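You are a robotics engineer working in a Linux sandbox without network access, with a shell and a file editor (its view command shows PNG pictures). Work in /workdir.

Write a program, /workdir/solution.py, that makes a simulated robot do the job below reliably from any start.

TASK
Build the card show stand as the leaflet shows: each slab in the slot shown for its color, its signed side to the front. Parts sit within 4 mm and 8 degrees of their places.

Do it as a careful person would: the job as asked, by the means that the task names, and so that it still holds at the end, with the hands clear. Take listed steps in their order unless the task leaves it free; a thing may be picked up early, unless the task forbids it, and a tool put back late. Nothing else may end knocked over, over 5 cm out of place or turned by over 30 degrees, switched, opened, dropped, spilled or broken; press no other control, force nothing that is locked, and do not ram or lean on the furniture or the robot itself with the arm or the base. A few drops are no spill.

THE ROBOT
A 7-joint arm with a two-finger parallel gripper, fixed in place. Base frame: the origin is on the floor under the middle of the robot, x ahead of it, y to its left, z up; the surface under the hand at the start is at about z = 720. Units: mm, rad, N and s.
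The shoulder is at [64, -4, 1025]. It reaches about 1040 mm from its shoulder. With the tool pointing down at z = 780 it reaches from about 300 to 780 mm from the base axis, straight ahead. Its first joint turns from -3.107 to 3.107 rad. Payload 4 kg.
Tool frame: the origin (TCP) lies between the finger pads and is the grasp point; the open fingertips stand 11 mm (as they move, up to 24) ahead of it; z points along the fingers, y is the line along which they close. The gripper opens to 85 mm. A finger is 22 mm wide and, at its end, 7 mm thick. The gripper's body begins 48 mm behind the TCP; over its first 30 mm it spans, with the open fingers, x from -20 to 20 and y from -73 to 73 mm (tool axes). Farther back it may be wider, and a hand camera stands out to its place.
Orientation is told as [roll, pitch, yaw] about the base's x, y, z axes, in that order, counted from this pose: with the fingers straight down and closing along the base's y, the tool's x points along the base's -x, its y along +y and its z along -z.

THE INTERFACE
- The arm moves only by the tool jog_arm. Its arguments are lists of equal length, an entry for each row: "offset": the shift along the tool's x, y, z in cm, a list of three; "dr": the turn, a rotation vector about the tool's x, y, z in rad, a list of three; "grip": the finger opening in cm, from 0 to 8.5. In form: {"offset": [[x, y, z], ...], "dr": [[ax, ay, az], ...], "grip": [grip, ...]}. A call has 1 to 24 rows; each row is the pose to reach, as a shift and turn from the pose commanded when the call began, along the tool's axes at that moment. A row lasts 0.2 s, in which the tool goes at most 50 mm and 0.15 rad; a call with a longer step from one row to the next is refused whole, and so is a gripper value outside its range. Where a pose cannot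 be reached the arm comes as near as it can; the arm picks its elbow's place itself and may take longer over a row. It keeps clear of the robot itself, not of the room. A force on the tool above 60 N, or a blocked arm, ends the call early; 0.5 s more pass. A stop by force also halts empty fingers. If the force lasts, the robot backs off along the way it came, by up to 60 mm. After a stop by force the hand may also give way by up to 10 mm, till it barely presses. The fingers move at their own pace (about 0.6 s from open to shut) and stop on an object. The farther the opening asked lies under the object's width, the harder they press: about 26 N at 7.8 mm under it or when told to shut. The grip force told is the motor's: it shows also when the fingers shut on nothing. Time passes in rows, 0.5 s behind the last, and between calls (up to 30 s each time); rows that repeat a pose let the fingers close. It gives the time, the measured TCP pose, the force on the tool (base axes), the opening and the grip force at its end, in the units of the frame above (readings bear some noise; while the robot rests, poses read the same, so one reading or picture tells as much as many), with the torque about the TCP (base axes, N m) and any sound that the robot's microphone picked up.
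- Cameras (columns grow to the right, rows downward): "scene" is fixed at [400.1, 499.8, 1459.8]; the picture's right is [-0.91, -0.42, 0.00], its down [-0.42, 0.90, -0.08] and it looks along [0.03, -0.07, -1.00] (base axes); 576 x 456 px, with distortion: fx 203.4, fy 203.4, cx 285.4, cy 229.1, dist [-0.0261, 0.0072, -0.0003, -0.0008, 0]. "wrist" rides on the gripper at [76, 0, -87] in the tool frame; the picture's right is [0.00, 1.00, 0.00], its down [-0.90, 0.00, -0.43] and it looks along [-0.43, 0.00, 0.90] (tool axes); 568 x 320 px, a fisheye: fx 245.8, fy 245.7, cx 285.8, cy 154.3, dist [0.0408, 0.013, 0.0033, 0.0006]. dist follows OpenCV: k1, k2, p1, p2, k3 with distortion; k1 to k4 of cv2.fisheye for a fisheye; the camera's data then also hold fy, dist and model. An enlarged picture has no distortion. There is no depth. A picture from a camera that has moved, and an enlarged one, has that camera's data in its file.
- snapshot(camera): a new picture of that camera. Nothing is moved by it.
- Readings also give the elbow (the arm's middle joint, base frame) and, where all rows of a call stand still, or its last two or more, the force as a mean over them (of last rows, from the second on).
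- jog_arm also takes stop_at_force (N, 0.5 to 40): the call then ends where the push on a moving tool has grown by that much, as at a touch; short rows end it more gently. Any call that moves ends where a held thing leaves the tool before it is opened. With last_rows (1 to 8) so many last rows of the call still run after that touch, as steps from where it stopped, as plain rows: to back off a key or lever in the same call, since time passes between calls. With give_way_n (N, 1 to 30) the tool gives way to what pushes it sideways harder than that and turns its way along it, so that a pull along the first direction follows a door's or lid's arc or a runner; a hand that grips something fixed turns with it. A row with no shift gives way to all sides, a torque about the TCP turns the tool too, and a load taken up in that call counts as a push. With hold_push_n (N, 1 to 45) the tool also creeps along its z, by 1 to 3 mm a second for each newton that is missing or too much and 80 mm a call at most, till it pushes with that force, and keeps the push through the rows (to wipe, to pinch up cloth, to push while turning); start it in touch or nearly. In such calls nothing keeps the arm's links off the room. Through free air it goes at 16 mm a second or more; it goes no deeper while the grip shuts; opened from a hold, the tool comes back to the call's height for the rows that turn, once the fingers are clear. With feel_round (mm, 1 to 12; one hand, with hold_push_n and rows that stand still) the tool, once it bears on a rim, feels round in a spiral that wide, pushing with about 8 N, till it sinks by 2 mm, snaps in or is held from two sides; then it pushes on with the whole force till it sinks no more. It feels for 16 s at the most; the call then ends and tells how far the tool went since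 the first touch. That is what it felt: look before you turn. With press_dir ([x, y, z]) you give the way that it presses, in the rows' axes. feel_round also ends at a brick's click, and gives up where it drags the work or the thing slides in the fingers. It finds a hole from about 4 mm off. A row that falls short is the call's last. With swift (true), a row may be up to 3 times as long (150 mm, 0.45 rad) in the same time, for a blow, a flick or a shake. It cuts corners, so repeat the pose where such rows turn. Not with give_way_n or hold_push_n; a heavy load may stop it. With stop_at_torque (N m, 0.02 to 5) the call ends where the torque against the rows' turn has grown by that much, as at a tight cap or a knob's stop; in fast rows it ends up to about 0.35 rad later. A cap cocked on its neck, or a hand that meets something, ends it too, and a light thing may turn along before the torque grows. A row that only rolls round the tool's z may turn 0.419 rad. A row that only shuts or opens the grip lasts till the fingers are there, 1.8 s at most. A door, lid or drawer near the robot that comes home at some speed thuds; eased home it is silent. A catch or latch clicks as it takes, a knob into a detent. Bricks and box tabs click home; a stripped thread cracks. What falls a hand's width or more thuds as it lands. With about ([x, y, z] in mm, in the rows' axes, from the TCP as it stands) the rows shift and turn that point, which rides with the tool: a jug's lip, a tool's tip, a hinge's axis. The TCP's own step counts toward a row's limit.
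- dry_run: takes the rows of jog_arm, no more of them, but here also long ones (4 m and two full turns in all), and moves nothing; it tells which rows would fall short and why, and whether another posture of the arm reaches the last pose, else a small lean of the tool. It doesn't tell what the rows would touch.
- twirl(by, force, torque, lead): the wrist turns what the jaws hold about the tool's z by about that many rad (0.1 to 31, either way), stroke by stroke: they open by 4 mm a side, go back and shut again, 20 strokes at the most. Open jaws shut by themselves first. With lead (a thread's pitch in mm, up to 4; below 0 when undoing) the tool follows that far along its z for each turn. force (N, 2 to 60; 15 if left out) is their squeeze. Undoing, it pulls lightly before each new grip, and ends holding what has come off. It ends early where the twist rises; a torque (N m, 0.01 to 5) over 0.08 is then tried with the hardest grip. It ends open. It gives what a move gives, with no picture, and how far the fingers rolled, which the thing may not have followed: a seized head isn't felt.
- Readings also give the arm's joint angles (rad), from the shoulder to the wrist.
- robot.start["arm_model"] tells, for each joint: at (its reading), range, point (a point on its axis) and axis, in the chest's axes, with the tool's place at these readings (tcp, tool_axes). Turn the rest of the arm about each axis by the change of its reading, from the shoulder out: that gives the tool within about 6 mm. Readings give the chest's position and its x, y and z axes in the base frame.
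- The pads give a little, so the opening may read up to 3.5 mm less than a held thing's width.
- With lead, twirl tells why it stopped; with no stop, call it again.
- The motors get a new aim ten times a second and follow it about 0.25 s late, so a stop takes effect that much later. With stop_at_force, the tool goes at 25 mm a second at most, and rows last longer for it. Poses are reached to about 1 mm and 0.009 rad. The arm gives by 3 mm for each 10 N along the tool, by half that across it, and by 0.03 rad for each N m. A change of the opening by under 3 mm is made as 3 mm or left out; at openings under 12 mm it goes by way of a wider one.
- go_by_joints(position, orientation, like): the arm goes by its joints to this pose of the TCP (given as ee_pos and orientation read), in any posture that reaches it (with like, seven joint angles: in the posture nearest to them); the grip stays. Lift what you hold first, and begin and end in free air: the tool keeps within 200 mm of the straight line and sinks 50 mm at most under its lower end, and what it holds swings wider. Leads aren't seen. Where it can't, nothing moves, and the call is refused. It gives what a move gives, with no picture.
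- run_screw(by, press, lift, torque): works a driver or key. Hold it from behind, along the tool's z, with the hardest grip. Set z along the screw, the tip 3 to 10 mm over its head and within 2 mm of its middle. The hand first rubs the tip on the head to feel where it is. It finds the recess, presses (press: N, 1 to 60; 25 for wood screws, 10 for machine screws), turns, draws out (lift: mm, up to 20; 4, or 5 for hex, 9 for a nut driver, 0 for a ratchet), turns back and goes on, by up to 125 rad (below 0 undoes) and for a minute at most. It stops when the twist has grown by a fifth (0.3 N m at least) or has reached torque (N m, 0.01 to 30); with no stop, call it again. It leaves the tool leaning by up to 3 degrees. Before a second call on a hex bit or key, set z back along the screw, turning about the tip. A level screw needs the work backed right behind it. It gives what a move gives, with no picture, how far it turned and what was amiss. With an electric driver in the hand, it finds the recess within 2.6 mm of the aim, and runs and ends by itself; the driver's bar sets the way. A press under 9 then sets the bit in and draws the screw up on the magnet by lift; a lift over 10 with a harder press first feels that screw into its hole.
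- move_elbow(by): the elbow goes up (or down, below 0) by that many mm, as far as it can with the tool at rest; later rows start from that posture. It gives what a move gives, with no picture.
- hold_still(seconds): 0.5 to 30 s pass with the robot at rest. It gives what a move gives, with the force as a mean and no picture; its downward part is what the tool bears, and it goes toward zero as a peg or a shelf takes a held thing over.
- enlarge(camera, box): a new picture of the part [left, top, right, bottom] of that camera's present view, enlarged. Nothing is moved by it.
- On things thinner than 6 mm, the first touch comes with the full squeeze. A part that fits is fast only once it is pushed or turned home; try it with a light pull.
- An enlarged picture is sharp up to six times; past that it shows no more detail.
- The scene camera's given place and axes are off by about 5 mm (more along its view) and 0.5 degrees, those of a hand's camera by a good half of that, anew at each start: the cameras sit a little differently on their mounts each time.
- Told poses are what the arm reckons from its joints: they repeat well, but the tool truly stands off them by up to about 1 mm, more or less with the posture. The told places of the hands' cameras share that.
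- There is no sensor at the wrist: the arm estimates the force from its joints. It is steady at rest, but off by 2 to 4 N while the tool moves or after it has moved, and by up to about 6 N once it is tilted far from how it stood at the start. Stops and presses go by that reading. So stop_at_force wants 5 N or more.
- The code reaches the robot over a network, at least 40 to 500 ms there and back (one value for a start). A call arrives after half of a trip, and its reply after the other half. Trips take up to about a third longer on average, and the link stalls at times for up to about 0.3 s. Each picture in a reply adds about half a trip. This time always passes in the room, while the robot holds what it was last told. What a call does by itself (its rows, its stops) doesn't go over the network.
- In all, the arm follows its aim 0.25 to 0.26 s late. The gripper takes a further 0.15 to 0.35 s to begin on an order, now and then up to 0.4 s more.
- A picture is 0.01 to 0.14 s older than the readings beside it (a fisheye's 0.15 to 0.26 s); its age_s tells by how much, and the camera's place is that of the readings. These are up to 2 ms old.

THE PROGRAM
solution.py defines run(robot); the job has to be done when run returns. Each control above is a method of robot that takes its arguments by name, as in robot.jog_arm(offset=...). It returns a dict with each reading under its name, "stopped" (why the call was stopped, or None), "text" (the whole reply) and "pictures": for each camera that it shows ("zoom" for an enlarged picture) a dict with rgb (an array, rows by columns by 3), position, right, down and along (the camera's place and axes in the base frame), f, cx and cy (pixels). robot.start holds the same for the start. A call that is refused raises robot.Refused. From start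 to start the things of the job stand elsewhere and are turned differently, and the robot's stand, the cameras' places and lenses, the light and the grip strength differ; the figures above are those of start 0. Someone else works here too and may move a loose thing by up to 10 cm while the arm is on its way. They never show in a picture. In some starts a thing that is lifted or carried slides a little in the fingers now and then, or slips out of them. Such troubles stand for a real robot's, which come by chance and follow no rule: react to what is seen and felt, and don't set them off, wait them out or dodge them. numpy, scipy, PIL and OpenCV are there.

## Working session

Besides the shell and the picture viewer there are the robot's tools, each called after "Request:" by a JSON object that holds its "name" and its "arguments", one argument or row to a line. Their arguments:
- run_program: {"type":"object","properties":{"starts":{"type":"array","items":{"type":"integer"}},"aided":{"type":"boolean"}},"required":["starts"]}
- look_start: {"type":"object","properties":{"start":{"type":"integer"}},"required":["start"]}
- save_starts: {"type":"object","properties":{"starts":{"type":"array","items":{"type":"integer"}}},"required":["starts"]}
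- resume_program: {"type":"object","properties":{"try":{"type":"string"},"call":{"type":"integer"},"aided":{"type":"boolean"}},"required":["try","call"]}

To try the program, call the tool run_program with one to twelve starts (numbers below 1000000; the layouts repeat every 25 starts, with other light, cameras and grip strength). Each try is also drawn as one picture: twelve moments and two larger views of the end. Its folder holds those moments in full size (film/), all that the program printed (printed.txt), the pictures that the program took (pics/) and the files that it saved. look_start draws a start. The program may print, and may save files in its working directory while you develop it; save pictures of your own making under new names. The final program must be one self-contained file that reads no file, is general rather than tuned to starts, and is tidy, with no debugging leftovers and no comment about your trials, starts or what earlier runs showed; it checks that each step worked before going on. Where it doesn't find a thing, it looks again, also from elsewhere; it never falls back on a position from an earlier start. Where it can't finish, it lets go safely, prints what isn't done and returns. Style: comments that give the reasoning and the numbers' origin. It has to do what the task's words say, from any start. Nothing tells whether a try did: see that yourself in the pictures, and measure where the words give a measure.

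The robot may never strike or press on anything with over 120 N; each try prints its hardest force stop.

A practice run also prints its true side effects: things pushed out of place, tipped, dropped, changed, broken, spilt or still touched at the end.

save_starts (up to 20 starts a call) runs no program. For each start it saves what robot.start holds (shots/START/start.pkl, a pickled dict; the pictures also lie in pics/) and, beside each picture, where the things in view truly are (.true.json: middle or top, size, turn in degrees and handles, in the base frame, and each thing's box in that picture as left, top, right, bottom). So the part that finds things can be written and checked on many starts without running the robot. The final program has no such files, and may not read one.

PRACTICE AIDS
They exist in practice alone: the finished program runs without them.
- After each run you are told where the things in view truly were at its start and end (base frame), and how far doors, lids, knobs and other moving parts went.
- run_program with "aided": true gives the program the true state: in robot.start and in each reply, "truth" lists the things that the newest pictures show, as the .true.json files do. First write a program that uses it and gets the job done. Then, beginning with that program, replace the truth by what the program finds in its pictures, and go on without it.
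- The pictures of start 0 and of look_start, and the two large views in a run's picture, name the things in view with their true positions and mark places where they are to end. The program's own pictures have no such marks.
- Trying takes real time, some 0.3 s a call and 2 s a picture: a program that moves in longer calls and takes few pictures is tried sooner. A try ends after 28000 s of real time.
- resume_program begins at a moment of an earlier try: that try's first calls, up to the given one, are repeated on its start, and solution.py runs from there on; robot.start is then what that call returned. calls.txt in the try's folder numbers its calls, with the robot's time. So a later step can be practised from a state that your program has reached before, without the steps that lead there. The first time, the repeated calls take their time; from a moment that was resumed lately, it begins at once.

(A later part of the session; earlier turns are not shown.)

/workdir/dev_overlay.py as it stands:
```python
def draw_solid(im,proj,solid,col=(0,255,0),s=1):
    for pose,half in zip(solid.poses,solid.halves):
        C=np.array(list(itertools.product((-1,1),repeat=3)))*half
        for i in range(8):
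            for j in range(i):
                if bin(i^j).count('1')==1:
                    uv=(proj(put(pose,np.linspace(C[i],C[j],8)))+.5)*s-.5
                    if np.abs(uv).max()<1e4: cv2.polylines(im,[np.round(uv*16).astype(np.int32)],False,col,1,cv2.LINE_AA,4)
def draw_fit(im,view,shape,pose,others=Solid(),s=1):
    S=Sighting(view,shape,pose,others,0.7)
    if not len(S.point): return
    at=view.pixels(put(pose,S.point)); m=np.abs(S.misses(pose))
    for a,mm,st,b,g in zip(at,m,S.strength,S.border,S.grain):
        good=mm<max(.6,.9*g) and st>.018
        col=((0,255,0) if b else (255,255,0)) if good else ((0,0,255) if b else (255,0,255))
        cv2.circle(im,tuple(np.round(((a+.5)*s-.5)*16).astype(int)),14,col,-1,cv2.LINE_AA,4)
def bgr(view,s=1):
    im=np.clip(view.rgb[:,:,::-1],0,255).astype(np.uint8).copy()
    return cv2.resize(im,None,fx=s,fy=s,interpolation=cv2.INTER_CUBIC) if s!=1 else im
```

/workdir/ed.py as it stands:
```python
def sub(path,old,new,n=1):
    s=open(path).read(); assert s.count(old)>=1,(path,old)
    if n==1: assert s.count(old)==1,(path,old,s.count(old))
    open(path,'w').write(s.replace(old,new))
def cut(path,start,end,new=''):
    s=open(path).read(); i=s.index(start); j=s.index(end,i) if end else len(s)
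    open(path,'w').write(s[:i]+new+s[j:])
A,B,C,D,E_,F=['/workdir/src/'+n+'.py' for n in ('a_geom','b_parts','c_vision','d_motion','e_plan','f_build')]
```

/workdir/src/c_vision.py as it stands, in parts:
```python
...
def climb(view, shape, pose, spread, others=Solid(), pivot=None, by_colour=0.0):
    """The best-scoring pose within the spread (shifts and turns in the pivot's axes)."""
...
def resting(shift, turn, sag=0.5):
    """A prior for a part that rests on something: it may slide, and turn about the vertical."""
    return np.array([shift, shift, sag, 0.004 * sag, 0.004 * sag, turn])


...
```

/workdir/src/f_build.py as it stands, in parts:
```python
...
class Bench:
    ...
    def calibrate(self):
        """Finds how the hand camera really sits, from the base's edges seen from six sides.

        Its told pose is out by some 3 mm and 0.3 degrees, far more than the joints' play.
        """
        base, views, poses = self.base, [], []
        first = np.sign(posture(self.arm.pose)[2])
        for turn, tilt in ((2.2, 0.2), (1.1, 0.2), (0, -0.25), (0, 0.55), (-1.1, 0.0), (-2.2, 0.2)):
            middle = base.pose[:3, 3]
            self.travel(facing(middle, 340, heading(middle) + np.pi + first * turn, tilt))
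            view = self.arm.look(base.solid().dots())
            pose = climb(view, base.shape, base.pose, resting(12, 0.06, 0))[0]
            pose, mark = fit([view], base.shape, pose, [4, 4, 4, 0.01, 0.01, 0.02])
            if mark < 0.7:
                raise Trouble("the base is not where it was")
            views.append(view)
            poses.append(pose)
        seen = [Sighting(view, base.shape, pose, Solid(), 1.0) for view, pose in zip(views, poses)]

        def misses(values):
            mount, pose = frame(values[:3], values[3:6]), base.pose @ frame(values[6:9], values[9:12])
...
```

```bash
cd /workdir && tail -n +381 src/f_build.py
```

```text
    def see_built(self, part, view):
        """Measures a part in the stand. Returns its pose, and the mark that the view gives it."""
        shape, target, others = part.shape, part.seat.pose(), self.room(part)
        pivot, lean = frame(shape.tip), 0.02 if shape.kind == "post" else 0.1
        pose, mark = best_fit(*(fit([view], shape, guess, [0.7, 0.5, 0.5, 0.015, 0.005, 0.01], others, pivot, 2.0)
                                for guess in leanings(shape, target)))
        if mark < 0.75:
            near = climb(view, shape, shifted(target, Z * 8), [2, 2, 12, 1.5 * lean, 0.06, 0.02],
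                         others, pivot)[0]
            high, better = fit([view], shape, near, [0.7, 0.7, 4, lean, 0.02, 0.01], others, pivot)
            if better > mark + 0.1:
                return high, better
        return pose, mark


# ----------------------------------------------------------------------------
# The job
# ----------------------------------------------------------------------------
# Where a blocked part is tried next, along and across its joint, in mm.
PECKS = ((0, 0), (0, 0), (0.9, 0), (-0.9, 0), (0, 0.9), (0, -0.9), (1.8, 0), (-1.8, 0))
ATTEMPTS = 8              # grips on one part; turning a fallen one round takes up to three
TROUBLES, SEARCHES = 25, 2    # fresh starts in all, and for parts that were not found


class Builder(Bench):
    def __init__(self, robot):
        super().__init__(robot)
        self.failed = []          # tool poses at which a grip did not work out
        self.setbacks = 0         # with the present grip

    def in_the_way(self, part, seat):
        """The loose parts that take up a seat's room."""
        solid = part.shape.solid.at(seat.pose())
        return [other for other in self.parts if other in self.known(part) and not other.built
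                and solid.gap(other.solid(), LEAST_GAP) < LEAST_GAP]

    def seat_lists(self, part, to_stand=True):
        """Where a part can go, best first: in the stand, or where it can be taken anew."""
        shape = part.shape

        def free(seats):
            return [seat for seat in seats if not self.in_the_way(part, seat)]

        def plain(*turns):
            tops = [top for top in (self.foam, self.base) if top.pose is not None]
            return plain_seats(shape, [frame(turn=t * np.pi / 2) for t in turns], tops, self.room(part))

        if to_stand and part.side_known and all(p.built for p in part.needs):
            yield free([part.seat])
        if shape.kind == "slab" and self.rack.pose is not None:
            yield free([Seat(self.rack, frame((x, y, -RACK_DEEP)), spins(2), RACK_DEEP) for x, y in RACK_SLOTS])
        yield plain(*{"slab": [X, -X], "post": [X], "rail": [0 * X]}[shape.kind])
        if shape.kind == "rail":
            yield plain(Y, -Y)        # stood on its end, it can be laid down on any side

    def pick(self, part):
        """Grips a part and lifts it clear. Where it has been moved meanwhile, the grip is planned anew."""
        arm = self.arm
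        part.attempts += 1
        for _ in range(4):
            grip = plan_grip(part, self.seat_lists(part), self.room(part), self.failed)
            if grip is None:
                self.push(part)
                raise Trouble(f"the {part.name} could not be gripped where it was")
            self.failed.append(part.pose @ grip.grasp)
            arm.opening = grip.opening
            self.travel(straight(part.pose @ grip.grasp, fingertip(grip.opening), grip.approach)(1))
            outside, gripped = arm.aim, False
            try:
                gripped = not self.see_loose(part) and self.close_on(part, grip)
            finally:
                if not gripped:
                    arm.grip(grip.opening)
                    arm.feel(line(arm.aim, outside), 25)
            self.failed.pop()
            if gripped:
                break
        else:
            raise Trouble(f"the {part.name} keeps shifting")
        # The pads centre the part and square it; the rest of its pose stays as it was seen.
        slip = inv(grip.grasp) @ inv(part.pose) @ arm.pose
        self.grasp = grip.grasp @ frame(slip[:3, 3] * (X + Z), turn_of(slip) * Y)
        self.held, self.setbacks, part.built = part, 0, False
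        for shift in grip.shifts:
            if not arm.feel(line(arm.aim, shifted(arm.aim, shift)), 18):
                raise Trouble(f"the {part.name} does not come out")

    def close_on(self, part, grip):
        """Feels its way round the part and grips it. False if a last look shows it has shifted."""
        arm, tip = self.arm, fingertip(grip.opening)
        for start, end in ((1, 0.2), (0.2, 0)):
            way = straight(part.pose @ grip.grasp, tip, grip.approach)
            arm.go(line(arm.aim, way(start)))
            arm.settle(tip, put(way(start), tip))
            # A touch in the last 2 mm is with what the part lies on.
            if not arm.feel(stretch(way, start, end), 12) and norm(put(arm.pose, tip) - put(way(0), tip)) > 2:
                raise Trouble(f"the fingers met something on the way to the {part.name}")
            if end and self.see_loose(part):
                return False
        arm.settle(tip, put(way(0), tip))
        arm.grip(0)
        if not -3.5 < arm.width - width_of(part.shape, grip.grasp) < 1.5:
            raise Trouble(f"the fingers missed the {part.name}")
        return True

    def push(self, part):
        """Pushes a fallen part to where it may be gripped. Gives the part up if that can't be done."""
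        arm, in_hole = self.arm, part.shape.kind != "rail" and upright(part.pose)
        plan = None if in_hole else plan_push(part, self.room(part), self.failed)
        if plan is None:
            part.attempts = ATTEMPTS
            return
        first, last = plan
        self.failed.append(first)
        arm.opening, above = 0, shifted(first, Z * 30)
        self.travel(above)
        self.forget(part)
        arm.feel(line(arm.aim, first), 7, step=3.0)
        behind = arm.aim
        arm.feel(line(behind, last @ inv(first) @ behind), 10)
        arm.go(line(arm.aim, shifted(behind, Z * LEAST_GAP)))

    def best_placing(self):
        part = self.held
        for seats in self.seat_lists(part, self.setbacks < 2):
            placing = cheapest(placings(part, seats, self.grasp, self.room()))[1]
            if placing:
                return placing
        self.setbacks += 3
        raise Trouble(f"the {part.name} can't be put in as it is held")

    def carry(self):
        """Brings the held part over its seat, with a look from above before coming down."""
        arm = self.arm
        for _ in range(5):
            placing = self.best_placing()
            self.cross_to(placing.pose(-40) @ self.grasp)
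            if self.see_joint(placing.seat, placing.seat.carrier.solid().dots()):
                continue
            hover, tip = placing.pose(-HOVER) @ self.grasp, self.tip()
            rise = put(arm.aim, tip)[2] - put(hover, tip)[2]
            way = column(hover, tip, rise)
            arm.go(line(arm.aim, way(1)), stretch(way, 1, 25 / rise))
            # Should the part have slid since, it touches early.
            if arm.feel(stretch(way, 25 / rise, 0), 10):
                return placing
            arm.go(column(arm.aim, tip, 25))
        raise Trouble(f"the {self.held.name} keeps shifting")

    def insert(self, placing):
        """Feels the part into its seat; where it bears on the rim, looks and tries again.

        Returns False if the part or the seat has shifted so that the way needs planning anew.
        """
        arm, tip = self.arm, self.held.shape.tip
        for peck in PECKS:
            if self.see_joint(placing.seat):
                return False
            aside = placing.seat.pose()[:3, :2] @ peck
            over, inside = shifted(placing.pose(-2.5), aside), placing.pose(placing.depth)
            arm.go(line(arm.aim, over @ self.grasp))
            arm.settle(self.tip(), put(over, tip))
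            # On a plain top it goes on until it touches.
            way = put(inside, tip) + aside - put(over, tip) - Z * 6 * (not placing.depth)
            start = arm.aim
            arm.feel(line(start, shifted(start, way)), 7, step=2.0)
            self.check_grip()
            if put(arm.pose, self.tip())[2] < put(inside, tip)[2] + max(0.45 * placing.depth, 2):
                return True
            arm.go(line(arm.aim, shifted(start, Z * (HOVER - 2.5))))
        raise Trouble(f"the {self.held.name} does not go in")

    def check_grip(self):
        if self.arm.width < width_of(self.held.shape, self.grasp) - 3.5:
            raise Trouble(f"the {self.held.name} slipped out of the fingers")

    def release(self, placing):
        arm, part = self.arm, self.held
        drift = (arm.pose - placing.pose(placing.depth) @ self.grasp)[:3, 3] * (X + Y)
        parting = shifted(placing.parting(self.grasp), drift)
        arm.grip(placing.opening)
        self.held, part.pose = None, placing.seat.pose()
        if placing.seat is not part.seat:
            part.pose = part.pose @ placing.spin
        if placing.guided:
            arm.follow(samples(line(arm.aim, parting), 4.0, 0.03)[1:])
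        # The fingers have to be clear of the part's top before their opening changes again.
        under = part.solid().dots()[:, 2].max() - hand(placing.opening).at(arm.aim).dots()[:, 2].min()
        arm.go(column(arm.aim, self.tip(), max(LOOK_RISE, under + 15)))

    def deliver(self):
        """Puts the held part in the stand, or else down where it can be taken in a better way."""
        part = self.held
        for _ in range(4):
            placing = self.carry()
            if self.insert(placing):
                break
        else:
            raise Trouble(f"the {part.name} keeps shifting")
        self.release(placing)
        if placing.seat is part.seat:
            view = self.arm.look(part.solid().dots())
            self.see_stand(view)
            part.pose, mark = self.see_built(part, view)
            self.note_built(part)
            if mark < 0.55 or not part.built:
                self.forget(part)
                raise Trouble(f"the {part.name} is not in its place")

    def set_down(self):
        """Lowers what the fingers hold, however it sits there, on a free top, and lets go."""
        arm, room = self.arm, self.room()
        spots = [put(top.pose, (x, y, 0)) for top in (self.foam, self.base) if top.pose is not None
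                 for x in (-60, 0, 60) for y in (-40, 0, 40)]
        tools = [tool_at(spot + Z * 90, yaw) for spot in spots for yaw in np.arange(8) * np.pi / 4]
        moving = hand(FULL_OPEN) + self.load()
        # The most room round the hand and the part's foot, at the least strain.
        tool = min(tools, key=lambda t: strain(t) - min(
            room.distance(t[:3, 3] - Z * np.array([[0], [30]])).min(),
            moving.at(shifted(t, Z * 70)).gap(room, 60)) / 30)
        self.travel(shifted(tool, Z * 110))
        arm.feel(column(arm.aim, fingertip(0), tool[2, 3] - 64 - arm.aim[2, 3]), 7, step=4.0)
        arm.grip(arm.width + 20)

    def straighten(self, part):
        """Stands a leaning slab upright: the parted fingers take its top and guide it over the slot."""
        arm, room, opened = self.arm, self.room(part), hand(STRADDLE)
        tip, target = fingertip(STRADDLE), part.seat.pose()
        top = Z * (SLAB_HIGH - 7)
        lean = put(part.pose, top) - put(target, top)

        def work_out(first, last):
            return squeeze(room, (line(first, last), opened), (column(first, tip, 110), opened),
                           (column(last, tip, 110), opened)), (first, last)

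        options = []
        for yaw, tilt, roll in itertools.product((0, np.pi), np.arange(-3, 4) / 5, (0, 0.09, -0.09, 0.17, 0.25)):
            tool = target @ frame(top, X * roll) @ tool_at((0, 0, 0), yaw, tilt) @ frame(-tip)
            # It rests on the finger toward which it leans, 2.75 mm off their middle.
            first, last = shifted(tool, lean), shifted(tool, -1.8 * unit(lean))
            options.append((abs(tilt) + 2 * abs(roll) + strain(first, last),
                            functools.partial(work_out, first, last)))
        poses = cheapest(options)[1]
        if poses is None:
            self.forget(part)
            raise Trouble(f"the {part.name} leans and can't be reached")
        arm.opening, way = STRADDLE, column(poses[0], tip, 20)
        self.travel(way(1))
        arm.settle(tip, put(way(1), tip))
        if arm.feel(stretch(way, 1, 0), 8):
            arm.follow(samples(line(arm.aim, poses[1]), 2.0, 0.03)[1:], rest=4)
        arm.go(column(arm.aim, tip, LOOK_RISE))

    def inspect(self):
        """Looks the finished stand over. Returns the slabs that lean by over 1.7 degrees.

        That much puts a slab's top 4 mm and its middle 2 mm off its place.
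        """
        slabs = [part for part in self.parts if part.shape.kind == "slab"]
        caps = np.vstack([put(part.seat.pose(), part.shape.core + np.outer([-40, 0, 40], X)) for part in slabs])
        seen = {part: [] for part in slabs}
        for view in self.views_round(caps + Z * 16, 2, self.room()):
            self.see_stand(view)
            for part in slabs:
                pose, mark = self.see_built(part, view)
                seen[part].append((part.offset(pose), mark))
        for part in slabs:
            off, mark = best_fit(*seen[part])
            part.pose, part.built = part.seat.pose() @ off, False
            self.note_built(part)
            if mark < 0.55 or not part.built:
                self.forget(part)
                raise Trouble(f"the {part.name} is not in its place")
        return [part for part in slabs if norm(turn_of(part.offset())[:2]) > 0.03]

    def recover(self):
        """Gets clear after a step that did not work out. Returns where things may have fallen.

        Returns None where the part is still well held and another try is due.
        """
        arm, part = self.arm, self.held
        around = put(arm.pose, self.tip())
        arm.read(arm.call("hold_still", seconds=1.0))
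        if part and arm.width < 2:
            self.held = None
            self.forget(part)
        arm.feel(column(arm.aim, self.tip(), 40), 25, step=10.0)
        if self.held:
            self.setbacks += 1
            if self.setbacks < 4 and arm.width > width_of(part.shape, self.grasp) - 3.5:
                return None
            self.set_down()
            around, self.held = put(arm.pose, self.tip()), None
            self.forget(part)
        arm.go(column(arm.aim, self.tip(), max(1000 - arm.aim[2, 3], 0)))
        return around

    def next_part(self):
        """The leaflet's next part, or what lies in its place; a later one where it can't be had."""
        for part in self.parts:
            if not part.built and part.pose is not None and all(p.built for p in part.needs):
                part = (self.in_the_way(part, part.seat) + [part])[0]
                if part.attempts < ATTEMPTS:
                    return part
        return None

    def work(self):
        """Builds on until all is done or a step does not work out."""
        while self.held or self.next_part():
            if not self.held:
                part = self.next_part()
                self.look_for_label(part)
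                self.pick(part)
            self.deliver()
        if all(part.built for part in self.parts):
            for _ in range(4):
                leaning = self.inspect()
                if not leaning:
                    return []
                for part in leaning:
                    self.straighten(part)
            return leaning
        return [part for part in self.parts if not part.built]

    def build(self):
        """Returns the parts that are not in their places."""
        troubled, searches = False, 0
        for _ in range(TROUBLES):
            try:
                around = self.recover() if troubled else None
                if not self.held:
                    self.survey(around)
                missing = self.work()
                # With the other parts out of the way, one that was hidden may show.
                unseen = [part.name for part in missing if part.pose is None]
                if not unseen or searches == SEARCHES:
                    return missing
                searches += 1
                raise Trouble(f"the {unseen[0]} was not found")
            except Trouble as trouble:
                print(f"Trying again: {trouble}.")
                troubled = True
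        return [part for part in self.parts if not part.built] or self.parts

    def leave(self):
        """Lets go of anything still held and lifts the hand clear."""
        if self.held:
            self.set_down()
            self.held = None
        self.arm.go(column(self.arm.aim, self.tip(), max(HIGH - self.arm.aim[2, 3], 0)))


def run(robot):
    builder = Builder(robot)
    missing = builder.build()
    try:
        builder.leave()
    except Trouble as trouble:
        print(f"The hand may not be clear: {trouble}.")
    if missing:
        print("Not done:", ", ".join(part.name for part in missing))
    else:
        print("The stand is built.")
```

```bash
cd /workdir && cat t38.py lib.py dev_log.py dev_drop.py; ls runs | tail -20; ls runs/025* | head -30
```

```text
exec(open('/workdir/lib.py').read())
L=read_log('runs/025_start77/calls.pkl')
class R: start=L[0][2]
arm=Arm(R); print(arm.mount[:3,3])
V=views_of('025_start77',arm.mount)
base,parts=kit()
g=np.median([v.balance() for v in V[:6]],axis=0)
for v in V: v.gain=g
P=find(V[:6],base.shape,Solid())[0]; print(P[:3,3],np.degrees(heading(P[:3,0])))
for v in V[6:10]:
    c,s=climb(v,base.shape,P,resting(12,.06,0))
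    f,m=fit([v],base.shape,c,[4,4,4,.01,.01,.02])
    print(c[:3,3],s,f[:3,3],np.degrees(heading(f[:3,0])),m)
    c,s=climb(v,base.shape,P,[14,14,8,0,0,.06])
    f,m=fit([v],base.shape,c,[4,4,4,.01,.01,.02])
    print('   ',c[:3,3],s,f[:3,3],np.degrees(heading(f[:3,0])),m)
import glob,json,time,sys
for f in sorted(glob.glob('/workdir/src/*.py'))+['/workdir/dev_overlay.py','/workdir/dev_log.py']: exec(compile(open(f).read(),f,'exec'))
def toolof(r): return frame(r['ee_pos'],Rotation.from_euler('xyz',r['orientation']).as_rotvec())@DOWN
def views_of(run,mount=np.eye(4)):
    V=[]
    for n,kw,r in read_log(f'/workdir/runs/{run}/calls.pkl'):
        if 'ee_pos' in r: last=r
        if 'zoom' in r['pictures']: V.append(View(r['pictures']['zoom'],mount,toolof(last),last['width']))
    return V
def truth_of(run):
    s=int(run.split('start')[1])%25
    T={}
    for c in ['scene','wrist']:
        for t in json.load(open(f'/workdir/shots/{s}/pics/000_{c}.true.json'))['things']: T[(t['name'],tuple(t['centre']))]=t
    return list(T.values())
import pickle, time as _time
np.set_printoptions(precision=2,suppress=True,linewidth=160)
class Logged:
    """dev: records all calls"""
    def __init__(s,robot):
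        s.r=robot; s.start=robot.start; s.Refused=robot.Refused; s.f=open('calls.pkl','wb'); s.n=0; s.truth=robot.start.get('truth'); s.last=dict(robot.start); s.last.setdefault('time',0); s.put('start',{},robot.start)
    def put(s,name,kw,rep):
        rep=dict(rep); pics={}
        for k,p in rep.get('pictures',{}).items():
            p=dict(p); p['rgb']=cv2.imencode('.png',p['rgb'])[1].tobytes(); pics[k]=p
        rep['pictures']=pics
        pickle.dump((name,kw,rep),s.f); s.f.flush()
    def __getattr__(s,name):
        def call(**kw):
            if s.n>1400: raise RuntimeError('dev cap')
            rep=getattr(s.r,name)(**kw); s.n+=1; s.put(name,kw,rep); s.lastreply=rep
            if rep.get('truth'): s.truth=rep['truth']
            if 'ee_pos' in rep: s.last=rep
            return rep
        return call
def read_log(path):
    out=[]
    with open(path,'rb') as f:
        while True:
            try: name,kw,rep=pickle.load(f)
            except EOFError: return out
            for p in rep['pictures'].values(): p['rgb']=cv2.imdecode(np.frombuffer(p['rgb'],np.uint8),1)
            out.append((name,kw,rep))
_carry=Builder.carry
def carry(self):
    if not hasattr(self,'rng'):
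        self.rng=np.random.default_rng(int(abs(self.arm.robot.start['pictures']['wrist']['position'][0])*10)+int(abs(self.arm.robot.start['pictures']['scene']['position'][1])*1000))
        self.todrop={self.parts[self.rng.integers(0,6)],self.parts[self.rng.integers(6,12)]}
    part=self.held; arm=self.arm
    if part not in self.todrop: return _carry(self)
    self.todrop.remove(part); placing=self.best_placing()
    ways=route(arm.aim,placing.pose(-HOVER)@self.grasp,hand(arm.width)+self.load(),self.tip(),self.room(),arm.joints)
    poses=[pose for way in ways if stride(way(0),way(1),0.02,1e-4)>1 for pose in samples(way,40.0,0.14,eased=True)[1:]]
    k=int(self.rng.integers(1,len(poses)-1))
    if k>12: arm.follow(poses[:k-10],rest=0); poses=poses[k-10:]; k=10
    P=poses[:k+1]+[poses[k]]*4; steps=inv(arm.aim)@np.array(P); w=(arm.width+8)/10
    arm.read(arm.robot.jog_arm(offset=(steps[:,:3,3]/10).tolist(),dr=[turn_of(s).tolist() for s in steps],grip=[0]*(k-1)+[min(w,8.5)]*(len(P)-k+1)))
    arm.aim=arm.pose
    _say('DROP',part.name,np.round(put(poses[k],self.tip())),loud=True)
    arm.grip(0)
    raise Trouble("injected drop")
Builder.carry=carry
020_start0
021_start59
022_start50
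022_start51
022_start53
022_start54
022_start57
022_start58
022_start59
022_start60
023_start59
024_start59
025_start76
025_start77
025_start79
025_start80
025_start81
025_start82
025_start84
025_start86
runs/025_start76:
calls.pkl
calls.txt
film
film.png
ov_039_calibrate.jpg
ov_042_look_for_label.jpg
ov_051_look_for_label.jpg
ov_062_see_loose.jpg
ov_067_see_loose.jpg
ov_101_hunt.jpg
ov_117_hunt.jpg
ov_122_see_loose.jpg
ov_128_see_loose.jpg
ov_139_see_joint.jpg
ov_142_see_joint.jpg
ov_148_see_built.jpg
ov_152_see_loose.jpg
ov_158_see_loose.jpg
ov_173_see_joint.jpg
ov_176_see_joint.jpg
ov_183_see_built.jpg
ov_187_see_loose.jpg
ov_193_see_loose.jpg
ov_204_see_joint.jpg
ov_207_see_joint.jpg
ov_215_see_built.jpg
ov_220_see_loose.jpg
ov_224_see_loose.jpg
ov_237_see_joint.jpg
```

```bash
cd /workdir && cat dev_trace.py dev_overlay.py mkres.py t27.py t35.py t18.py
```

```text
import os,sys,traceback
_robot=None; _depth=[0]; _pic=[0]
_tf=open('trace.txt','w')
def _say(*a,loud=False):
    print('%5.0f #%d'%(_robot.last['time'],_robot.n),*a,flush=True,file=_tf)
    if loud: print('%5.0f #%d'%(_robot.last['time'],_robot.n),*a,flush=True)
_fit=fit; _fits=[]
def fit(views,shape,pose,prior,others=Solid(),pivot=None,reach=2.5):
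    r=_fit(views,shape,pose,prior,others,pivot,reach)
    if len(views)==1: _fits.append((views[0],shape,r[0],others,r[1],pose))
    return r
def _dump(tag):
    seen={}
    for v,sh,p,o,m,p0 in sorted(_fits,key=lambda f:f[4]): seen.setdefault(id(v),(v,{}))[1][sh.kind+sh.colour]=(sh,p,o)
    for v,d in seen.values():
        im=bgr(v)
        for sh,p,o in d.values(): draw_fit(im,v,sh,p,o)
        cv2.putText(im,'%d %s'%(_robot.n,tag),(4,560),0,.6,(255,255,255),2)
        cv2.imwrite('ov_%03d_%s.jpg'%(_robot.n,tag),im)
def _rel(a,b):
    d=inv(a)@b; return '%s %s'%(np.round(d[:3,3],1),np.round(turn_of(d)*1000).astype(int))
def _wrap(cls,name,after=None,pics=False):
    if not hasattr(cls,name): return
    f=getattr(cls,name)
    def g(self,*a,**k):
        if pics: _fits.clear()
        pre=dict(grasp=getattr(self,'grasp',None),base=self.base.pose if hasattr(self,'base') else None,pose=getattr(a[0],'pose',None) if a else None,t=_time.process_time(),held=self.held,n=len(_fits))
        try: r=f(self,*a,**k)
        except Trouble as e:
            if not getattr(e,'told',0): _say('TROUBLE in',name,e,_marks(),'w',_robot.last['width'],'F',_robot.last['force'],(_robot.last['stopped'] or '')[:40],loud=True); e.told=1
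            if pics: _dump(name)
            raise
        if after:
            t=after(self,r,pre,*a)
            if t: _say(name,t,_marks() if pics else '','cpu %.0f'%(_time.process_time()-pre['t']))
        if pics: _dump(name)
        return r
    setattr(cls,name,g)
def _marks():
    d={}
    for f in _fits: d[f[1].kind[0]+f[1].colour[:2]]=max(d.get(f[1].kind[0]+f[1].colour[:2],0),round(float(f[4]),2))
    return ' '.join('%s:%.2f'%kv for kv in d.items())
def _pp(q): return '%s:%s'%(q.name[:2]+q.shape.kind[0],None if q.pose is None else '%.0f,%.0f,%.0f/%.0f/%.0f%s'%(*put(q.pose,q.shape.middle),np.degrees(heading(q.pose[:3,0])),np.degrees(np.arccos(min(1,q.pose[2,2]))),'' if q.side_known else '?'))
def _state(s,tag):
    pickle.dump(dict(n=_robot.n,mount=s.arm.mount,gain=s.arm.gain,grasp=s.grasp,held=s.held and s.held.name,poses={p.name:(p.pose,p.built) for p in [s.base,s.rack,s.foam]+s.parts}),open('state_%03d_%s.pkl'%(_robot.n,tag),'wb'))
def _prewrap(name):
    f=getattr(Builder,name)
    def g(self,*a,**k): _state(self,name); return f(self,*a,**k)
    setattr(Builder,name,g)
for _n in ('pick','carry','find_fallen','see_joint','survey','inspect','see_loose'): _prewrap(_n)
_wrap(Builder,'calibrate',lambda s,r,p:'%s base %s %.1f'%(np.round(s.arm.mount[:3,3],1),s.base.pose[:3,3],np.degrees(heading(s.base.pose[:3,0]))),True)
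_wrap(Builder,'survey',lambda s,r,p,*a:' '.join(_pp(q) for q in [s.rack,s.foam]+s.parts if not q.built))
_wrap(Builder,'check_parts',lambda s,r,p,*a:'lost: '+', '.join(q.name for q in [s.rack,s.foam]+s.parts if q.pose is None))
_wrap(Builder,'find_standing',lambda s,r,p,*a:'lost: '+', '.join(q.name for q in [s.rack,s.foam]+s.parts if q.pose is None))
_wrap(Builder,'find_fallen',lambda s,r,p,part,*a:_pp(part))
_wrap(Builder,'look_for_label',lambda s,r,p,part,*a:_fits and ' '.join(_pp(q) for q in s.parts[6:] if not q.built),True)
_cg=Arm.can_go
def can_go(self,*w):
    r=_cg(self,*w)
    if not r or _robot.n<3: _say('  can_go',r,_robot.lastreply['text'][:170],np.array(self.joints))
    return r
Arm.can_go=can_go
_wrap(Builder,'see_loose',lambda s,r,p,part,*a:part.name+' '+_rel(p['pose'],part.pose),True)
_wrap(Builder,'see_joint',lambda s,r,p,*a:'held %s stand %s'%(_rel(np.eye(4),p['grasp']@inv(s.grasp)),_rel(p['base'],s.base.pose)),True)
_wrap(Builder,'see_built',lambda s,r,p,part,*a:'%s %s'%(part.name,_rel(part.seat.pose(),r[0])),True)
_wrap(Builder,'pick',lambda s,r,p,part,*a:'%s w %.1f at %s tool z %s q %s'%(part.name,s.arm.width,np.round(put(s.grasp,fingertip(s.arm.width))),s.grasp[:3,2],np.array(posture(s.arm.pose))))
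_wrap(Builder,'carry',lambda s,r,p,*a:'to %s roll %.2f/%.2f depth %.1f down %.2f q %s j %s'%('stand' if r.seat is s.held.seat else r.seat.carrier.name+'!',r.roll,r.last_roll,r.depth,-s.arm.pose[2,2],np.array(posture(s.arm.pose)),np.array(s.arm.joints)[[2,5,6]]))
_wrap(Builder,'insert',lambda s,r,p,pl,*a:'%s off %s F %s %s'%(r,np.round(put(inv(pl.pose(pl.depth))@s.arm.pose@inv(s.grasp),pl.shape.tip)-pl.shape.tip,1),s.arm.force,(s.arm.stopped or '')[:20]))
_wrap(Builder,'push',lambda s,r,p,part,*a:'%s to %s F %s'%(part.name,s.arm.pose[:3,3],s.arm.force))
_wrap(Builder,'straighten',lambda s,r,p,part,*a:part.name)
_wrap(Builder,'set_down',lambda s,r,p,*a:'at %s'%s.arm.pose[:3,3])
_wrap(Builder,'inspect',lambda s,r,p,*a:' '.join('%s:%.0f'%(q.name[:3],1000*turn_of(q.offset())[0]) for q in s.parts[6:]))
for _n in ('release','deliver','recover'): _wrap(Builder,_n)
_hunt=hunt
def hunt(views,shape,*a):
    p,m=_hunt(views,shape,*a); _say('  hunt',shape.kind,shape.colour,None if p is None else (put(p,shape.middle),p[:3,2]),'%.2f'%m)
    if p is not None:
        ims=[bgr(v) for v in views[:12]]
        for im,v in zip(ims,views): draw_solid(im,v.pixels,shape.solid.at(p))
        cv2.imwrite('ov_%03d_hunt.jpg'%_robot.n,np.hstack([cv2.resize(im,(400,400),interpolation=cv2.INTER_AREA) for im in ims]))
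    return p,m
_plan_grip=plan_grip
def plan_grip(part,*a):
    t=_time.process_time(); g=_plan_grip(part,*a)
    if g is None: _say('  no grip',part.name,'cpu %.0f'%(_time.process_time()-t),loud=True)
    elif _time.process_time()-t>4 or not upright(part.pose): _say('  plan',part.name,'open %.0f'%g.opening,g.approach,g.shifts,'down %.2f'%-(part.pose@g.grasp)[2,2],'cpu %.0f'%(_time.process_time()-t))
    return g
_follow=Arm.follow
def follow(self,poses,rest=2,**o):
    ok=_follow(self,poses,rest,**o)
    if not ok: _say('  cut short',(self.stopped or '')[:60],'F',self.force,'w',self.width,_rel(poses[-1],self.pose),[l for l in _robot.last['text'].split('\n') if 'reach' in l or 'ound' in l])
    return ok
Arm.follow=follow
_run=run
def run(robot):
    global _robot
    _robot=Logged(robot); t=_time.time()
    try: _run(_robot)
    except Exception: _say(traceback.format_exc(),loud=True)
    _say('done, real %.0f s, cpu %.0f s'%(_time.time()-t,_time.process_time()),loud=True)

_re=Arm.raise_elbow
def raise_elbow(self):
    e,p=self.elbow,self.pose; _re(self)
    if e!=self.elbow and _robot.n<90: _say('  elbow',e[2],self.elbow[2],'%.0f'%elbow_for(self.aim)[0][2],_rel(p,self.pose),_rel(self.aim,self.pose),self.stopped)
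Arm.raise_elbow=raise_elbow
_ut=Arm.untwist
def untwist(self,tip):
    j=np.array(self.joints); _ut(self,tip); _say('  untwist',j,'->',np.array(self.joints),self.stopped,loud=True)
Arm.untwist=untwist
def draw_solid(im,proj,solid,col=(0,255,0),s=1):
    for pose,half in zip(solid.poses,solid.halves):
        C=np.array(list(itertools.product((-1,1),repeat=3)))*half
        for i in range(8):
            for j in range(i):
                if bin(i^j).count('1')==1:
                    uv=(proj(put(pose,np.linspace(C[i],C[j],8)))+.5)*s-.5
                    if np.abs(uv).max()<1e4: cv2.polylines(im,[np.round(uv*16).astype(np.int32)],False,col,1,cv2.LINE_AA,4)
def draw_fit(im,view,shape,pose,others=Solid(),s=1):
    S=Sighting(view,shape,pose,others,0.7)
    if not len(S.point): return
    at=view.pixels(put(pose,S.point)); m=np.abs(S.misses(pose))
    for a,mm,st,b,g in zip(at,m,S.strength,S.border,S.grain):
        good=mm<max(.6,.9*g) and st>.018
        col=((0,255,0) if b else (255,255,0)) if good else ((0,0,255) if b else (255,0,255))
        cv2.circle(im,tuple(np.round(((a+.5)*s-.5)*16).astype(int)),14,col,-1,cv2.LINE_AA,4)
def bgr(view,s=1):
    im=np.clip(view.rgb[:,:,::-1],0,255).astype(np.uint8).copy()
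    return cv2.resize(im,None,fx=s,fy=s,interpolation=cv2.INTER_CUBIC) if s!=1 else im
import pickle,sys,base64
# dev: resume from a saved state.  mkres.py state.pkl
st=pickle.load(open(sys.argv[1],'rb')); import os
st['model']=pickle.load(open(os.path.dirname(sys.argv[1])+'/calls.pkl','rb'))[2]['arm_model']
s=base64.b64encode(pickle.dumps(st)).decode()
open('dev_resume.py','w').write('''
import base64
_ST=pickle.loads(base64.b64decode("%s"))
def _ainit(self,robot):
    self.robot=robot; self.read(robot.hold_still(seconds=0.5)); self.aim=self.pose; self.opening=0 if _ST['held'] else min(self.width,85); self.mount=_ST['mount']; self.gain=_ST['gain']; self.stuck=False; self.model=_ST['model']
Arm.__init__=_ainit
_binit=Builder.__init__
def _b(self,robot):
    _binit(self,robot); self.calibrated=True; self.grasp=_ST['grasp']
    for p in [self.base,self.rack,self.foam]+self.parts:
        p.pose,p.built=_ST['poses'][p.name]
        if p.name==_ST['held']: self.held=p
Builder.__init__=_b
_sv=Builder.survey
def _s(self,around):
    Builder.survey=_sv
    if %r: _sv(self,self.arm.pose[:3,3])
Builder.survey=_s
'''%(s,'survey' in sys.argv[1]))
exec(open('/workdir/lib.py').read())
class FakeArm: pass
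def load(path):
    st=pickle.load(open(path,'rb'))
    b=Builder.__new__(Builder); b.base,b.parts=kit(); b.rack,b.foam=Part('rack',rack_shape()),Part('foam',foam_shape())
    b.held=None;b.grasp=st['grasp'];b.failed=[];b.setbacks=0;b.arm=FakeArm()
    for p in [b.base,b.rack,b.foam]+b.parts:
        p.pose,p.built=st['poses'][p.name]
        if p.name==st['held']: b.held=p
    return b,st
if __name__=='__main__':
  for path in sys.argv[1:]:
    b,st=load(path); print(path)
    for part in b.parts:
        if part.built: continue
        t=time.process_time()
        try: g=plan_grip(part,b.seat_lists(part),b.room(part),[])
        except Trouble as e: print(part.name,e); part.pose=part.seat.pose(); part.built=True; continue
        t1=time.process_time(); b.held,b.grasp=part,g.grasp
        pl=b.best_placing(); t2=time.process_time()
        print('%-18s open %.0f tip %s z %s | %s roll %.2f/%.2f q %s cpu %.1f %.1f'%(part.name,g.opening,np.round(put(g.grasp,fingertip(width_of(part.shape,g.grasp)))),g.grasp[:3,2],pl.seat is part.seat,pl.roll,pl.last_roll,np.array(posture(pl.pose(0)@g.grasp)),t1-t,t2-t1))
        b.held=None; part.pose=part.seat.pose(); part.built=True
exec(open('/workdir/lib.py').read())
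L=read_log(sys.argv[1]+'/calls.pkl')
prev={}
for k in range(int(sys.argv[2]),int(sys.argv[3])):
    name,kw,rep=L[k]
    T=rep.get('truth')
    if not T: continue
    T=T['things'] if isinstance(T,dict) else T
    print(k,name,rep.get('ee_pos'),'|',' ; '.join('%s %s %s'%(t['name'][:9],np.round(t['centre']).astype(int),np.round(t['size']).astype(int)) for t in T if any(w in t['name'] for w in sys.argv[4:])))
import sys,pickle,numpy as np
def log(run):
    out=[]
    with open(f'/workdir/runs/{run}/calls.pkl','rb') as f:
        while True:
            try: out.append(pickle.load(f))
            except EOFError: return out
for run in sys.argv[1:]:
    L=log(run); base=None; seen={}
    for k,(n,kw,r) in enumerate(L):
        for t in r.get('truth') or []:
            if t['name']=='display base': base=t
        for t in r.get('truth') or []:
            if 'slab' in t['name'] and base:
                a=np.radians(base['yaw']); d=np.array(t['centre'])-base['centre']; x,y=d[0]*np.cos(a)+d[1]*np.sin(a),-d[0]*np.sin(a)+d[1]*np.cos(a)
                if abs(abs(x)-44)<3 and int(t['centre'][2]) in (797,869,934):
                    key=(int(np.sign(x)),int(t['centre'][2])); v=t['tilt']
                    if seen.get(key,0)!=v: print(run,k,key,'tilt',v,'y %.1f'%y)
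                    seen[key]=v
```

```bash
cd /workdir && cp -r src src_v5 && sed -i 's/\[14,14,8,0,0,.06\]/[22,22,8,0,0,.06]/' t38.py && python3 t38.py; cat runs/025_start77/trace.txt | head -20; grep -n "inspect\|straighten\|see_built" runs/025_start84/trace.txt | tail -40
```

```text
[ 76.83  -0.33 -87.25]
[422.04 272.18 749.86] 140.47092722510857
[423.63 269.17 749.86] 0.7649538616085829 [423.61 269.1  749.52] 140.4529899172039 0.9999999999999998
    [423.79 269.05 749.05] 0.7635100244554367 [423.61 269.1  749.52] 140.45295654978335 0.9999999999999998
[426.81 276.71 749.86] 0.7571380844492325 [426.79 276.69 749.75] 140.43848936561182 0.9999999999999994
    [426.68 276.94 749.7 ] 0.7586243939761147 [426.79 276.69 749.75] 140.4384645170616 0.9999999999999994
[437.26 278.67 749.86] 0.4919872549562588 [436.63 277.98 746.12] 140.35737549841568 0.9999999999999996
    [436.31 277.52 745.26] 0.7234937382724748 [436.62 277.98 746.11] 140.3568942646524 0.9999999999999996
[433.62 276.53 749.86] 0.6705389925690278 [432.76 275.96 751.8 ] 140.58579586909073 1.0
    [433.   275.76 751.74] 0.7253490768526136 [432.75 275.96 751.8 ] 140.58640960200555 1.0
    0 #1   can_go True every row is in reach [ 0.73  0.38 -0.08  1.43  0.03  1.33  2.33]
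   64 #35 TROUBLE in calibrate the base is not where it was bwa:1.00 w 85.3 F [-1.2, 0.6, 0.4] 
  126 #73 TROUBLE in calibrate the base is not where it was bwa:1.00 w 85.3 F [-1.0, -1.0, 1.5] 
  181 #111 TROUBLE in calibrate the base is not where it was bwa:1.00 w 85.3 F [1.3, -0.9, -0.8] 
  242 #153 calibrate [ 70.6   2.1 -83.4] base [431.44 270.13 744.56] 140.7 bwa:1.00 cpu 1
  242 #153 check_parts lost: rack, foam, left tall post, right tall post, top rail, left short post, right short post, middle rail, orange slab, purple slab, green slab, blue slab, red slab, yellow slab  cpu 0
  242 #153 find_standing lost:   cpu 30
  285 #159 look_for_label ors:618,26,794/-42/0 pus:661,75,794/-42/0 grs:696,-43,794/138/0 bls:782,55,794/-41/0 res:739,6,794/-41/0 yes:704,124,794/139/0 sor:1.00 spu:1.00 sgr:1.00 sbl:1.00 sre:1.00 sye:0.94 cpu 0
  285 #159 survey rat:700,40,734/139/0 fot:252,503,730/139/0 lep:363,493,799/50/0 rip:229,612,799/44/0 tor:208,453,751/139/0 lep:318,533,767/50/0 rip:273,572,766/50/0 mir:253,504,751/139/0 ors:618,26,794/-42/0 pus:661,75,794/-42/0 grs:696,-43,794/138/0 bls:782,55,794/-41/0 res:739,6,794/-41/0 yes:704,124,794/139/0  cpu 33
  297 #165 see_loose left tall post [-0.3 -0.   0.2] [ -1   0 -17] poa:1.00 cpu 0
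  302 #168 see_loose left tall post [-0.2 -0.2  0.1] [0 0 1] poa:1.00 cpu 0
  318 #178 pick left tall post w 20.0 at [-0. -0. 79.] tool z [ 0.  0. -1.] q [597.78   1.1   -1.74  -0.  ]  cpu 1
  323 #181 see_joint held [0.1 0.1 0.3] [ 0 -2  0] stand [-0.  -0.  -0.1] [0 0 1] poa:1.00 bwa:1.00 cpu 0
  327 #183 carry to stand roll 0.00/0.00 depth 15.0 down 1.00 q [473.28   0.85   0.52   0.  ] j [0.18 0.86 0.63]  cpu 0
  327 #184 see_joint held [0.1 0.  0.1] [ 0 -1  0] stand [-0.2  0.1 -0.2] [0 0 0] poa:0.92 bwa:1.00 cpu 0
  336 #189 insert True off [-0.   0.2  0.9] F [-0.8  0.4  2.6]   cpu 0
  339 #192 see_built left tall post [-0.1  0.3  0.2] [3 0 0] poa:1.00 cpu 0
  349 #197 see_loose right tall post [-0.7 -0.   0. ] [ 0  0 81] poa:0.97 cpu 0
  356 #203 see_loose right tall post [-0.4  0.3  0.2] [1 0 3] poa:0.97 cpu 0
  362 #206 see_loose right tall post [ 0.  -0.1  0.2] [0 0 3] poa:1.00 cpu 0
182: 1399 #772 see_built green slab [ 0.2 -0.  -0.4] [ 1 -2 -3] sgr:0.82 cpu 0
183: 1399 #772 see_built blue slab [0.  0.1 0.1] [1 0 5] sbl:0.87 cpu 0
184: 1399 #772 see_built red slab [-0.2  0.  -0.1] [-2  0 -1] sre:0.73 cpu 0
185: 1399 #772 see_built yellow slab [-0.3 -0.   0.2] [-3  3  0] sye:0.97 cpu 0
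186: 1399 #772 see_built orange slab [ 0.2 -0.4 -0.2] [0 0 0] sor:1.00 cpu 0
187: 1399 #772 see_built purple slab [ 0.4 -0.2 -0.5] [-3  0  1] spu:1.00 cpu 0
188: 1399 #772 see_built green slab [ 0.4 -0.2  0. ] [-1  0 -1] sgr:0.96 cpu 0
189: 1399 #772 see_built blue slab [ 0.5  0.1 -0.1] [-2 -2 -3] sbl:0.95 cpu 0
190: 1399 #772 see_built red slab [-0.6  0.5 -0.2] [37 -1  7] sre:0.84 cpu 0
191: 1399 #772 see_built yellow slab [ 0.4  0.2 -0.2] [-4 -3 -1] sye:0.81 cpu 0
192: 1399 #772 inspect ora:-1 pur:-1 gre:-1 blu:-2 red:37 yel:-3  cpu 5
194: 1416 #780 straighten red slab  cpu 0
195: 1434 #788 see_built orange slab [-0.7 -0.2 -0.3] [-1  0 -1] sor:1.00 cpu 0
196: 1434 #788 see_built purple slab [-0.4 -0.3 -0.2] [0 1 0] spu:1.00 cpu 0
197: 1434 #788 see_built green slab [ 0.1 -0.  -0.4] [ 1 -2 -2] sgr:0.83 cpu 0
198: 1434 #788 see_built blue slab [0.2 0.1 0.2] [ 2 -1  3] sbl:0.88 cpu 0
199: 1434 #788 see_built red slab [ 0.1 -0.   0. ] [-2 -1 -2] sre:0.80 cpu 0
200: 1434 #788 see_built yellow slab [-0.3 -0.   0.2] [-3  3 -1] sye:0.97 cpu 0
201: 1434 #788 see_built orange slab [ 0.2 -0.4 -0.1] [0 1 1] sor:1.00 cpu 0
202: 1434 #788 see_built purple slab [ 0.4 -0.2 -0.4] [-2  0  1] spu:0.98 cpu 0
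203: 1434 #788 see_built green slab [ 0.5 -0.3  0.3] [ 1 -1 -2] sgr:0.98 cpu 0
204: 1434 #788 see_built blue slab [ 0.6  0.1 -0.1] [-2 -2 -2] sbl:0.95 cpu 0
205: 1434 #788 see_built red slab [-0.5  0.5 -0.1] [38 -2  3] sre:0.81 cpu 0
206: 1434 #788 see_built yellow slab [ 0.4  0.2 -0.1] [-3 -4  0] sye:0.81 cpu 0
207: 1434 #788 inspect ora:-1 pur:-0 gre:1 blu:-2 red:38 yel:-3  cpu 4
209: 1450 #796 straighten red slab  cpu 0
210: 1468 #804 see_built orange slab [-0.6 -0.3 -0.3] [-1  0 -2] sor:1.00 cpu 0
211: 1468 #804 see_built purple slab [-0.4 -0.3 -0.2] [-1  0  1] spu:1.00 cpu 0
212: 1468 #804 see_built green slab [ 0.1 -0.1 -0.4] [ 1 -2 -3] sgr:0.83 cpu 0
213: 1468 #804 see_built blue slab [0.1 0.1 0.2] [2 0 5] sbl:0.83 cpu 0
214: 1468 #804 see_built red slab [-0.5 -0.2  0.3] [52  1 -6] sre:0.75 cpu 0
215: 1468 #804 see_built yellow slab [-0.2 -0.   0.2] [-2  2  1] sye:0.99 cpu 0
216: 1468 #804 see_built orange slab [ 0.1 -0.4 -0.1] [0 1 1] sor:1.00 cpu 0
217: 1468 #804 see_built purple slab [ 0.4 -0.3 -0.5] [-4  0  0] spu:0.98 cpu 0
218: 1468 #804 see_built green slab [ 0.4 -0.3  0.4] [ 1 -2 -2] sgr:0.98 cpu 0
219: 1468 #804 see_built blue slab [ 0.6  0.1 -0.1] [-2 -2 -2] sbl:0.95 cpu 0
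220: 1468 #804 see_built red slab [ 0.1  0.  -0. ] [54 -2  0] sre:0.96 cpu 0
221: 1468 #804 see_built yellow slab [ 0.4  0.2 -0. ] [-3 -5  1] sye:0.83 cpu 0
222: 1468 #804 inspect ora:-1 pur:-1 gre:1 blu:-2 red:54 yel:-2  cpu 4
223: 1486 #813 straighten red slab  cpu 0
```

```bash
cd /workdir && sed -i 's/V\[6:10\]/V[6:12]/' t38.py && python3 t38.py | tail -6; tail -32 runs/025_start84/trace.txt | cut -c1-150; python3 t18.py 025_start84 | tail; ls runs/025_start84 | grep -i "see_built" | tail -5
```

```text
[433.62 276.53 749.86] 0.6705389925690278 [432.76 275.96 751.8 ] 140.58579586909073 1.0
    [433.   275.76 751.74] 0.7253490768526136 [432.75 275.96 751.8 ] 140.58640960200555 1.0
[436.08 272.81 749.86] 0.40646479565473814 [437.68 271.35 748.34] 140.45322542204275 0.6493827245892078
    [439.97 269.66 747.08] 0.6942016904041819 [439.86 269.55 748.43] 140.4442621089425 0.9999999999999996
[429.35 279.36 749.86] 0.647860016139906 [428.25 279.07 750.22] 140.38016824147655 1.0
    [427.88 280.46 745.89] 0.6519528104501408 [427.61 279.67 748.39] 140.40554420437317 1.0
 1414 #779   cut short stopped in row 6: the force on the tool changed by as much a F [-1.8  1.5  2.1] w 12.0 [-0.1  2.4 -6.1] [-16  -3  -5] []
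 1416 #780 straighten red slab  cpu 0
 1434 #788 see_built orange slab [-0.7 -0.2 -0.3] [-1  0 -1] sor:1.00 cpu 0
 1434 #788 see_built purple slab [-0.4 -0.3 -0.2] [0 1 0] spu:1.00 cpu 0
 1434 #788 see_built green slab [ 0.1 -0.  -0.4] [ 1 -2 -2] sgr:0.83 cpu 0
 1434 #788 see_built blue slab [0.2 0.1 0.2] [ 2 -1  3] sbl:0.88 cpu 0
 1434 #788 see_built red slab [ 0.1 -0.   0. ] [-2 -1 -2] sre:0.80 cpu 0
 1434 #788 see_built yellow slab [-0.3 -0.   0.2] [-3  3 -1] sye:0.97 cpu 0
 1434 #788 see_built orange slab [ 0.2 -0.4 -0.1] [0 1 1] sor:1.00 cpu 0
 1434 #788 see_built purple slab [ 0.4 -0.2 -0.4] [-2  0  1] spu:0.98 cpu 0
 1434 #788 see_built green slab [ 0.5 -0.3  0.3] [ 1 -1 -2] sgr:0.98 cpu 0
 1434 #788 see_built blue slab [ 0.6  0.1 -0.1] [-2 -2 -2] sbl:0.95 cpu 0
 1434 #788 see_built red slab [-0.5  0.5 -0.1] [38 -2  3] sre:0.81 cpu 0
 1434 #788 see_built yellow slab [ 0.4  0.2 -0.1] [-3 -4  0] sye:0.81 cpu 0
 1434 #788 inspect ora:-1 pur:-0 gre:1 blu:-2 red:38 yel:-3  cpu 4
 1448 #795   cut short stopped in row 6: the force on the tool changed by as much a F [-1.7  0.7  2.2] w 11.6 [ 1.   2.4 -5. ] [-19   4  -5] []
 1450 #796 straighten red slab  cpu 0
 1468 #804 see_built orange slab [-0.6 -0.3 -0.3] [-1  0 -2] sor:1.00 cpu 0
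 1468 #804 see_built purple slab [-0.4 -0.3 -0.2] [-1  0  1] spu:1.00 cpu 0
 1468 #804 see_built green slab [ 0.1 -0.1 -0.4] [ 1 -2 -3] sgr:0.83 cpu 0
 1468 #804 see_built blue slab [0.1 0.1 0.2] [2 0 5] sbl:0.83 cpu 0
 1468 #804 see_built red slab [-0.5 -0.2  0.3] [52  1 -6] sre:0.75 cpu 0
 1468 #804 see_built yellow slab [-0.2 -0.   0.2] [-2  2  1] sye:0.99 cpu 0
 1468 #804 see_built orange slab [ 0.1 -0.4 -0.1] [0 1 1] sor:1.00 cpu 0
 1468 #804 see_built purple slab [ 0.4 -0.3 -0.5] [-4  0  0] spu:0.98 cpu 0
 1468 #804 see_built green slab [ 0.4 -0.3  0.4] [ 1 -2 -2] sgr:0.98 cpu 0
 1468 #804 see_built blue slab [ 0.6  0.1 -0.1] [-2 -2 -2] sbl:0.95 cpu 0
 1468 #804 see_built red slab [ 0.1  0.  -0. ] [54 -2  0] sre:0.96 cpu 0
 1468 #804 see_built yellow slab [ 0.4  0.2 -0. ] [-3 -5  1] sye:0.83 cpu 0
 1468 #804 inspect ora:-1 pur:-1 gre:1 blu:-2 red:54 yel:-2  cpu 4
 1486 #813 straighten red slab  cpu 0
 1488 #814 done, real 2566 s, cpu 423 s
025_start84 559 (-1, 797) tilt 0 y -58.1
025_start84 748 (1, 797) tilt 5 y -62.3
025_start84 749 (1, 797) tilt 0 y -57.8
025_start84 763 (-1, 797) tilt 1 y -57.2
025_start84 764 (-1, 797) tilt 0 y -58.1
025_start84 779 (-1, 797) tilt 1 y -57.2
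025_start84 780 (-1, 797) tilt 0 y -58.1
025_start84 795 (-1, 797) tilt 1 y -57.2
025_start84 796 (-1, 797) tilt 3 y -61.7
025_start84 812 (-1, 797) tilt 0 y -58.1
ov_751_see_built.jpg
ov_758_see_built.jpg
ov_772_see_built.jpg
ov_788_see_built.jpg
ov_804_see_built.jpg
```

View /workdir/runs/025_start84/ov_788_see_built.jpg

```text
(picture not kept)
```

```bash
cd /workdir && python3 - <<'E'
from ed import *
sub(F,'''            pose = climb(view, base.shape, base.pose, resting(12, 0.06, 0))[0]
''','''            pose = climb(view, base.shape, base.pose, [22, 22, 8, 0, 0, 0.06])[0]
''')
sub(F,"Its told pose is out by some 3 mm and 0.3 degrees, far more than the joints' play.","Its told pose is out by some 3 mm and 0.3 degrees on each axis, far more than the joints' play.")
E
ls runs/025_start84/state*inspect*; ls runs/*/state*inspect* | wc -l
```

```text
runs/025_start84/state_751_inspect.pkl
runs/025_start84/state_764_inspect.pkl
runs/025_start84/state_780_inspect.pkl
runs/025_start84/state_796_inspect.pkl
35
```

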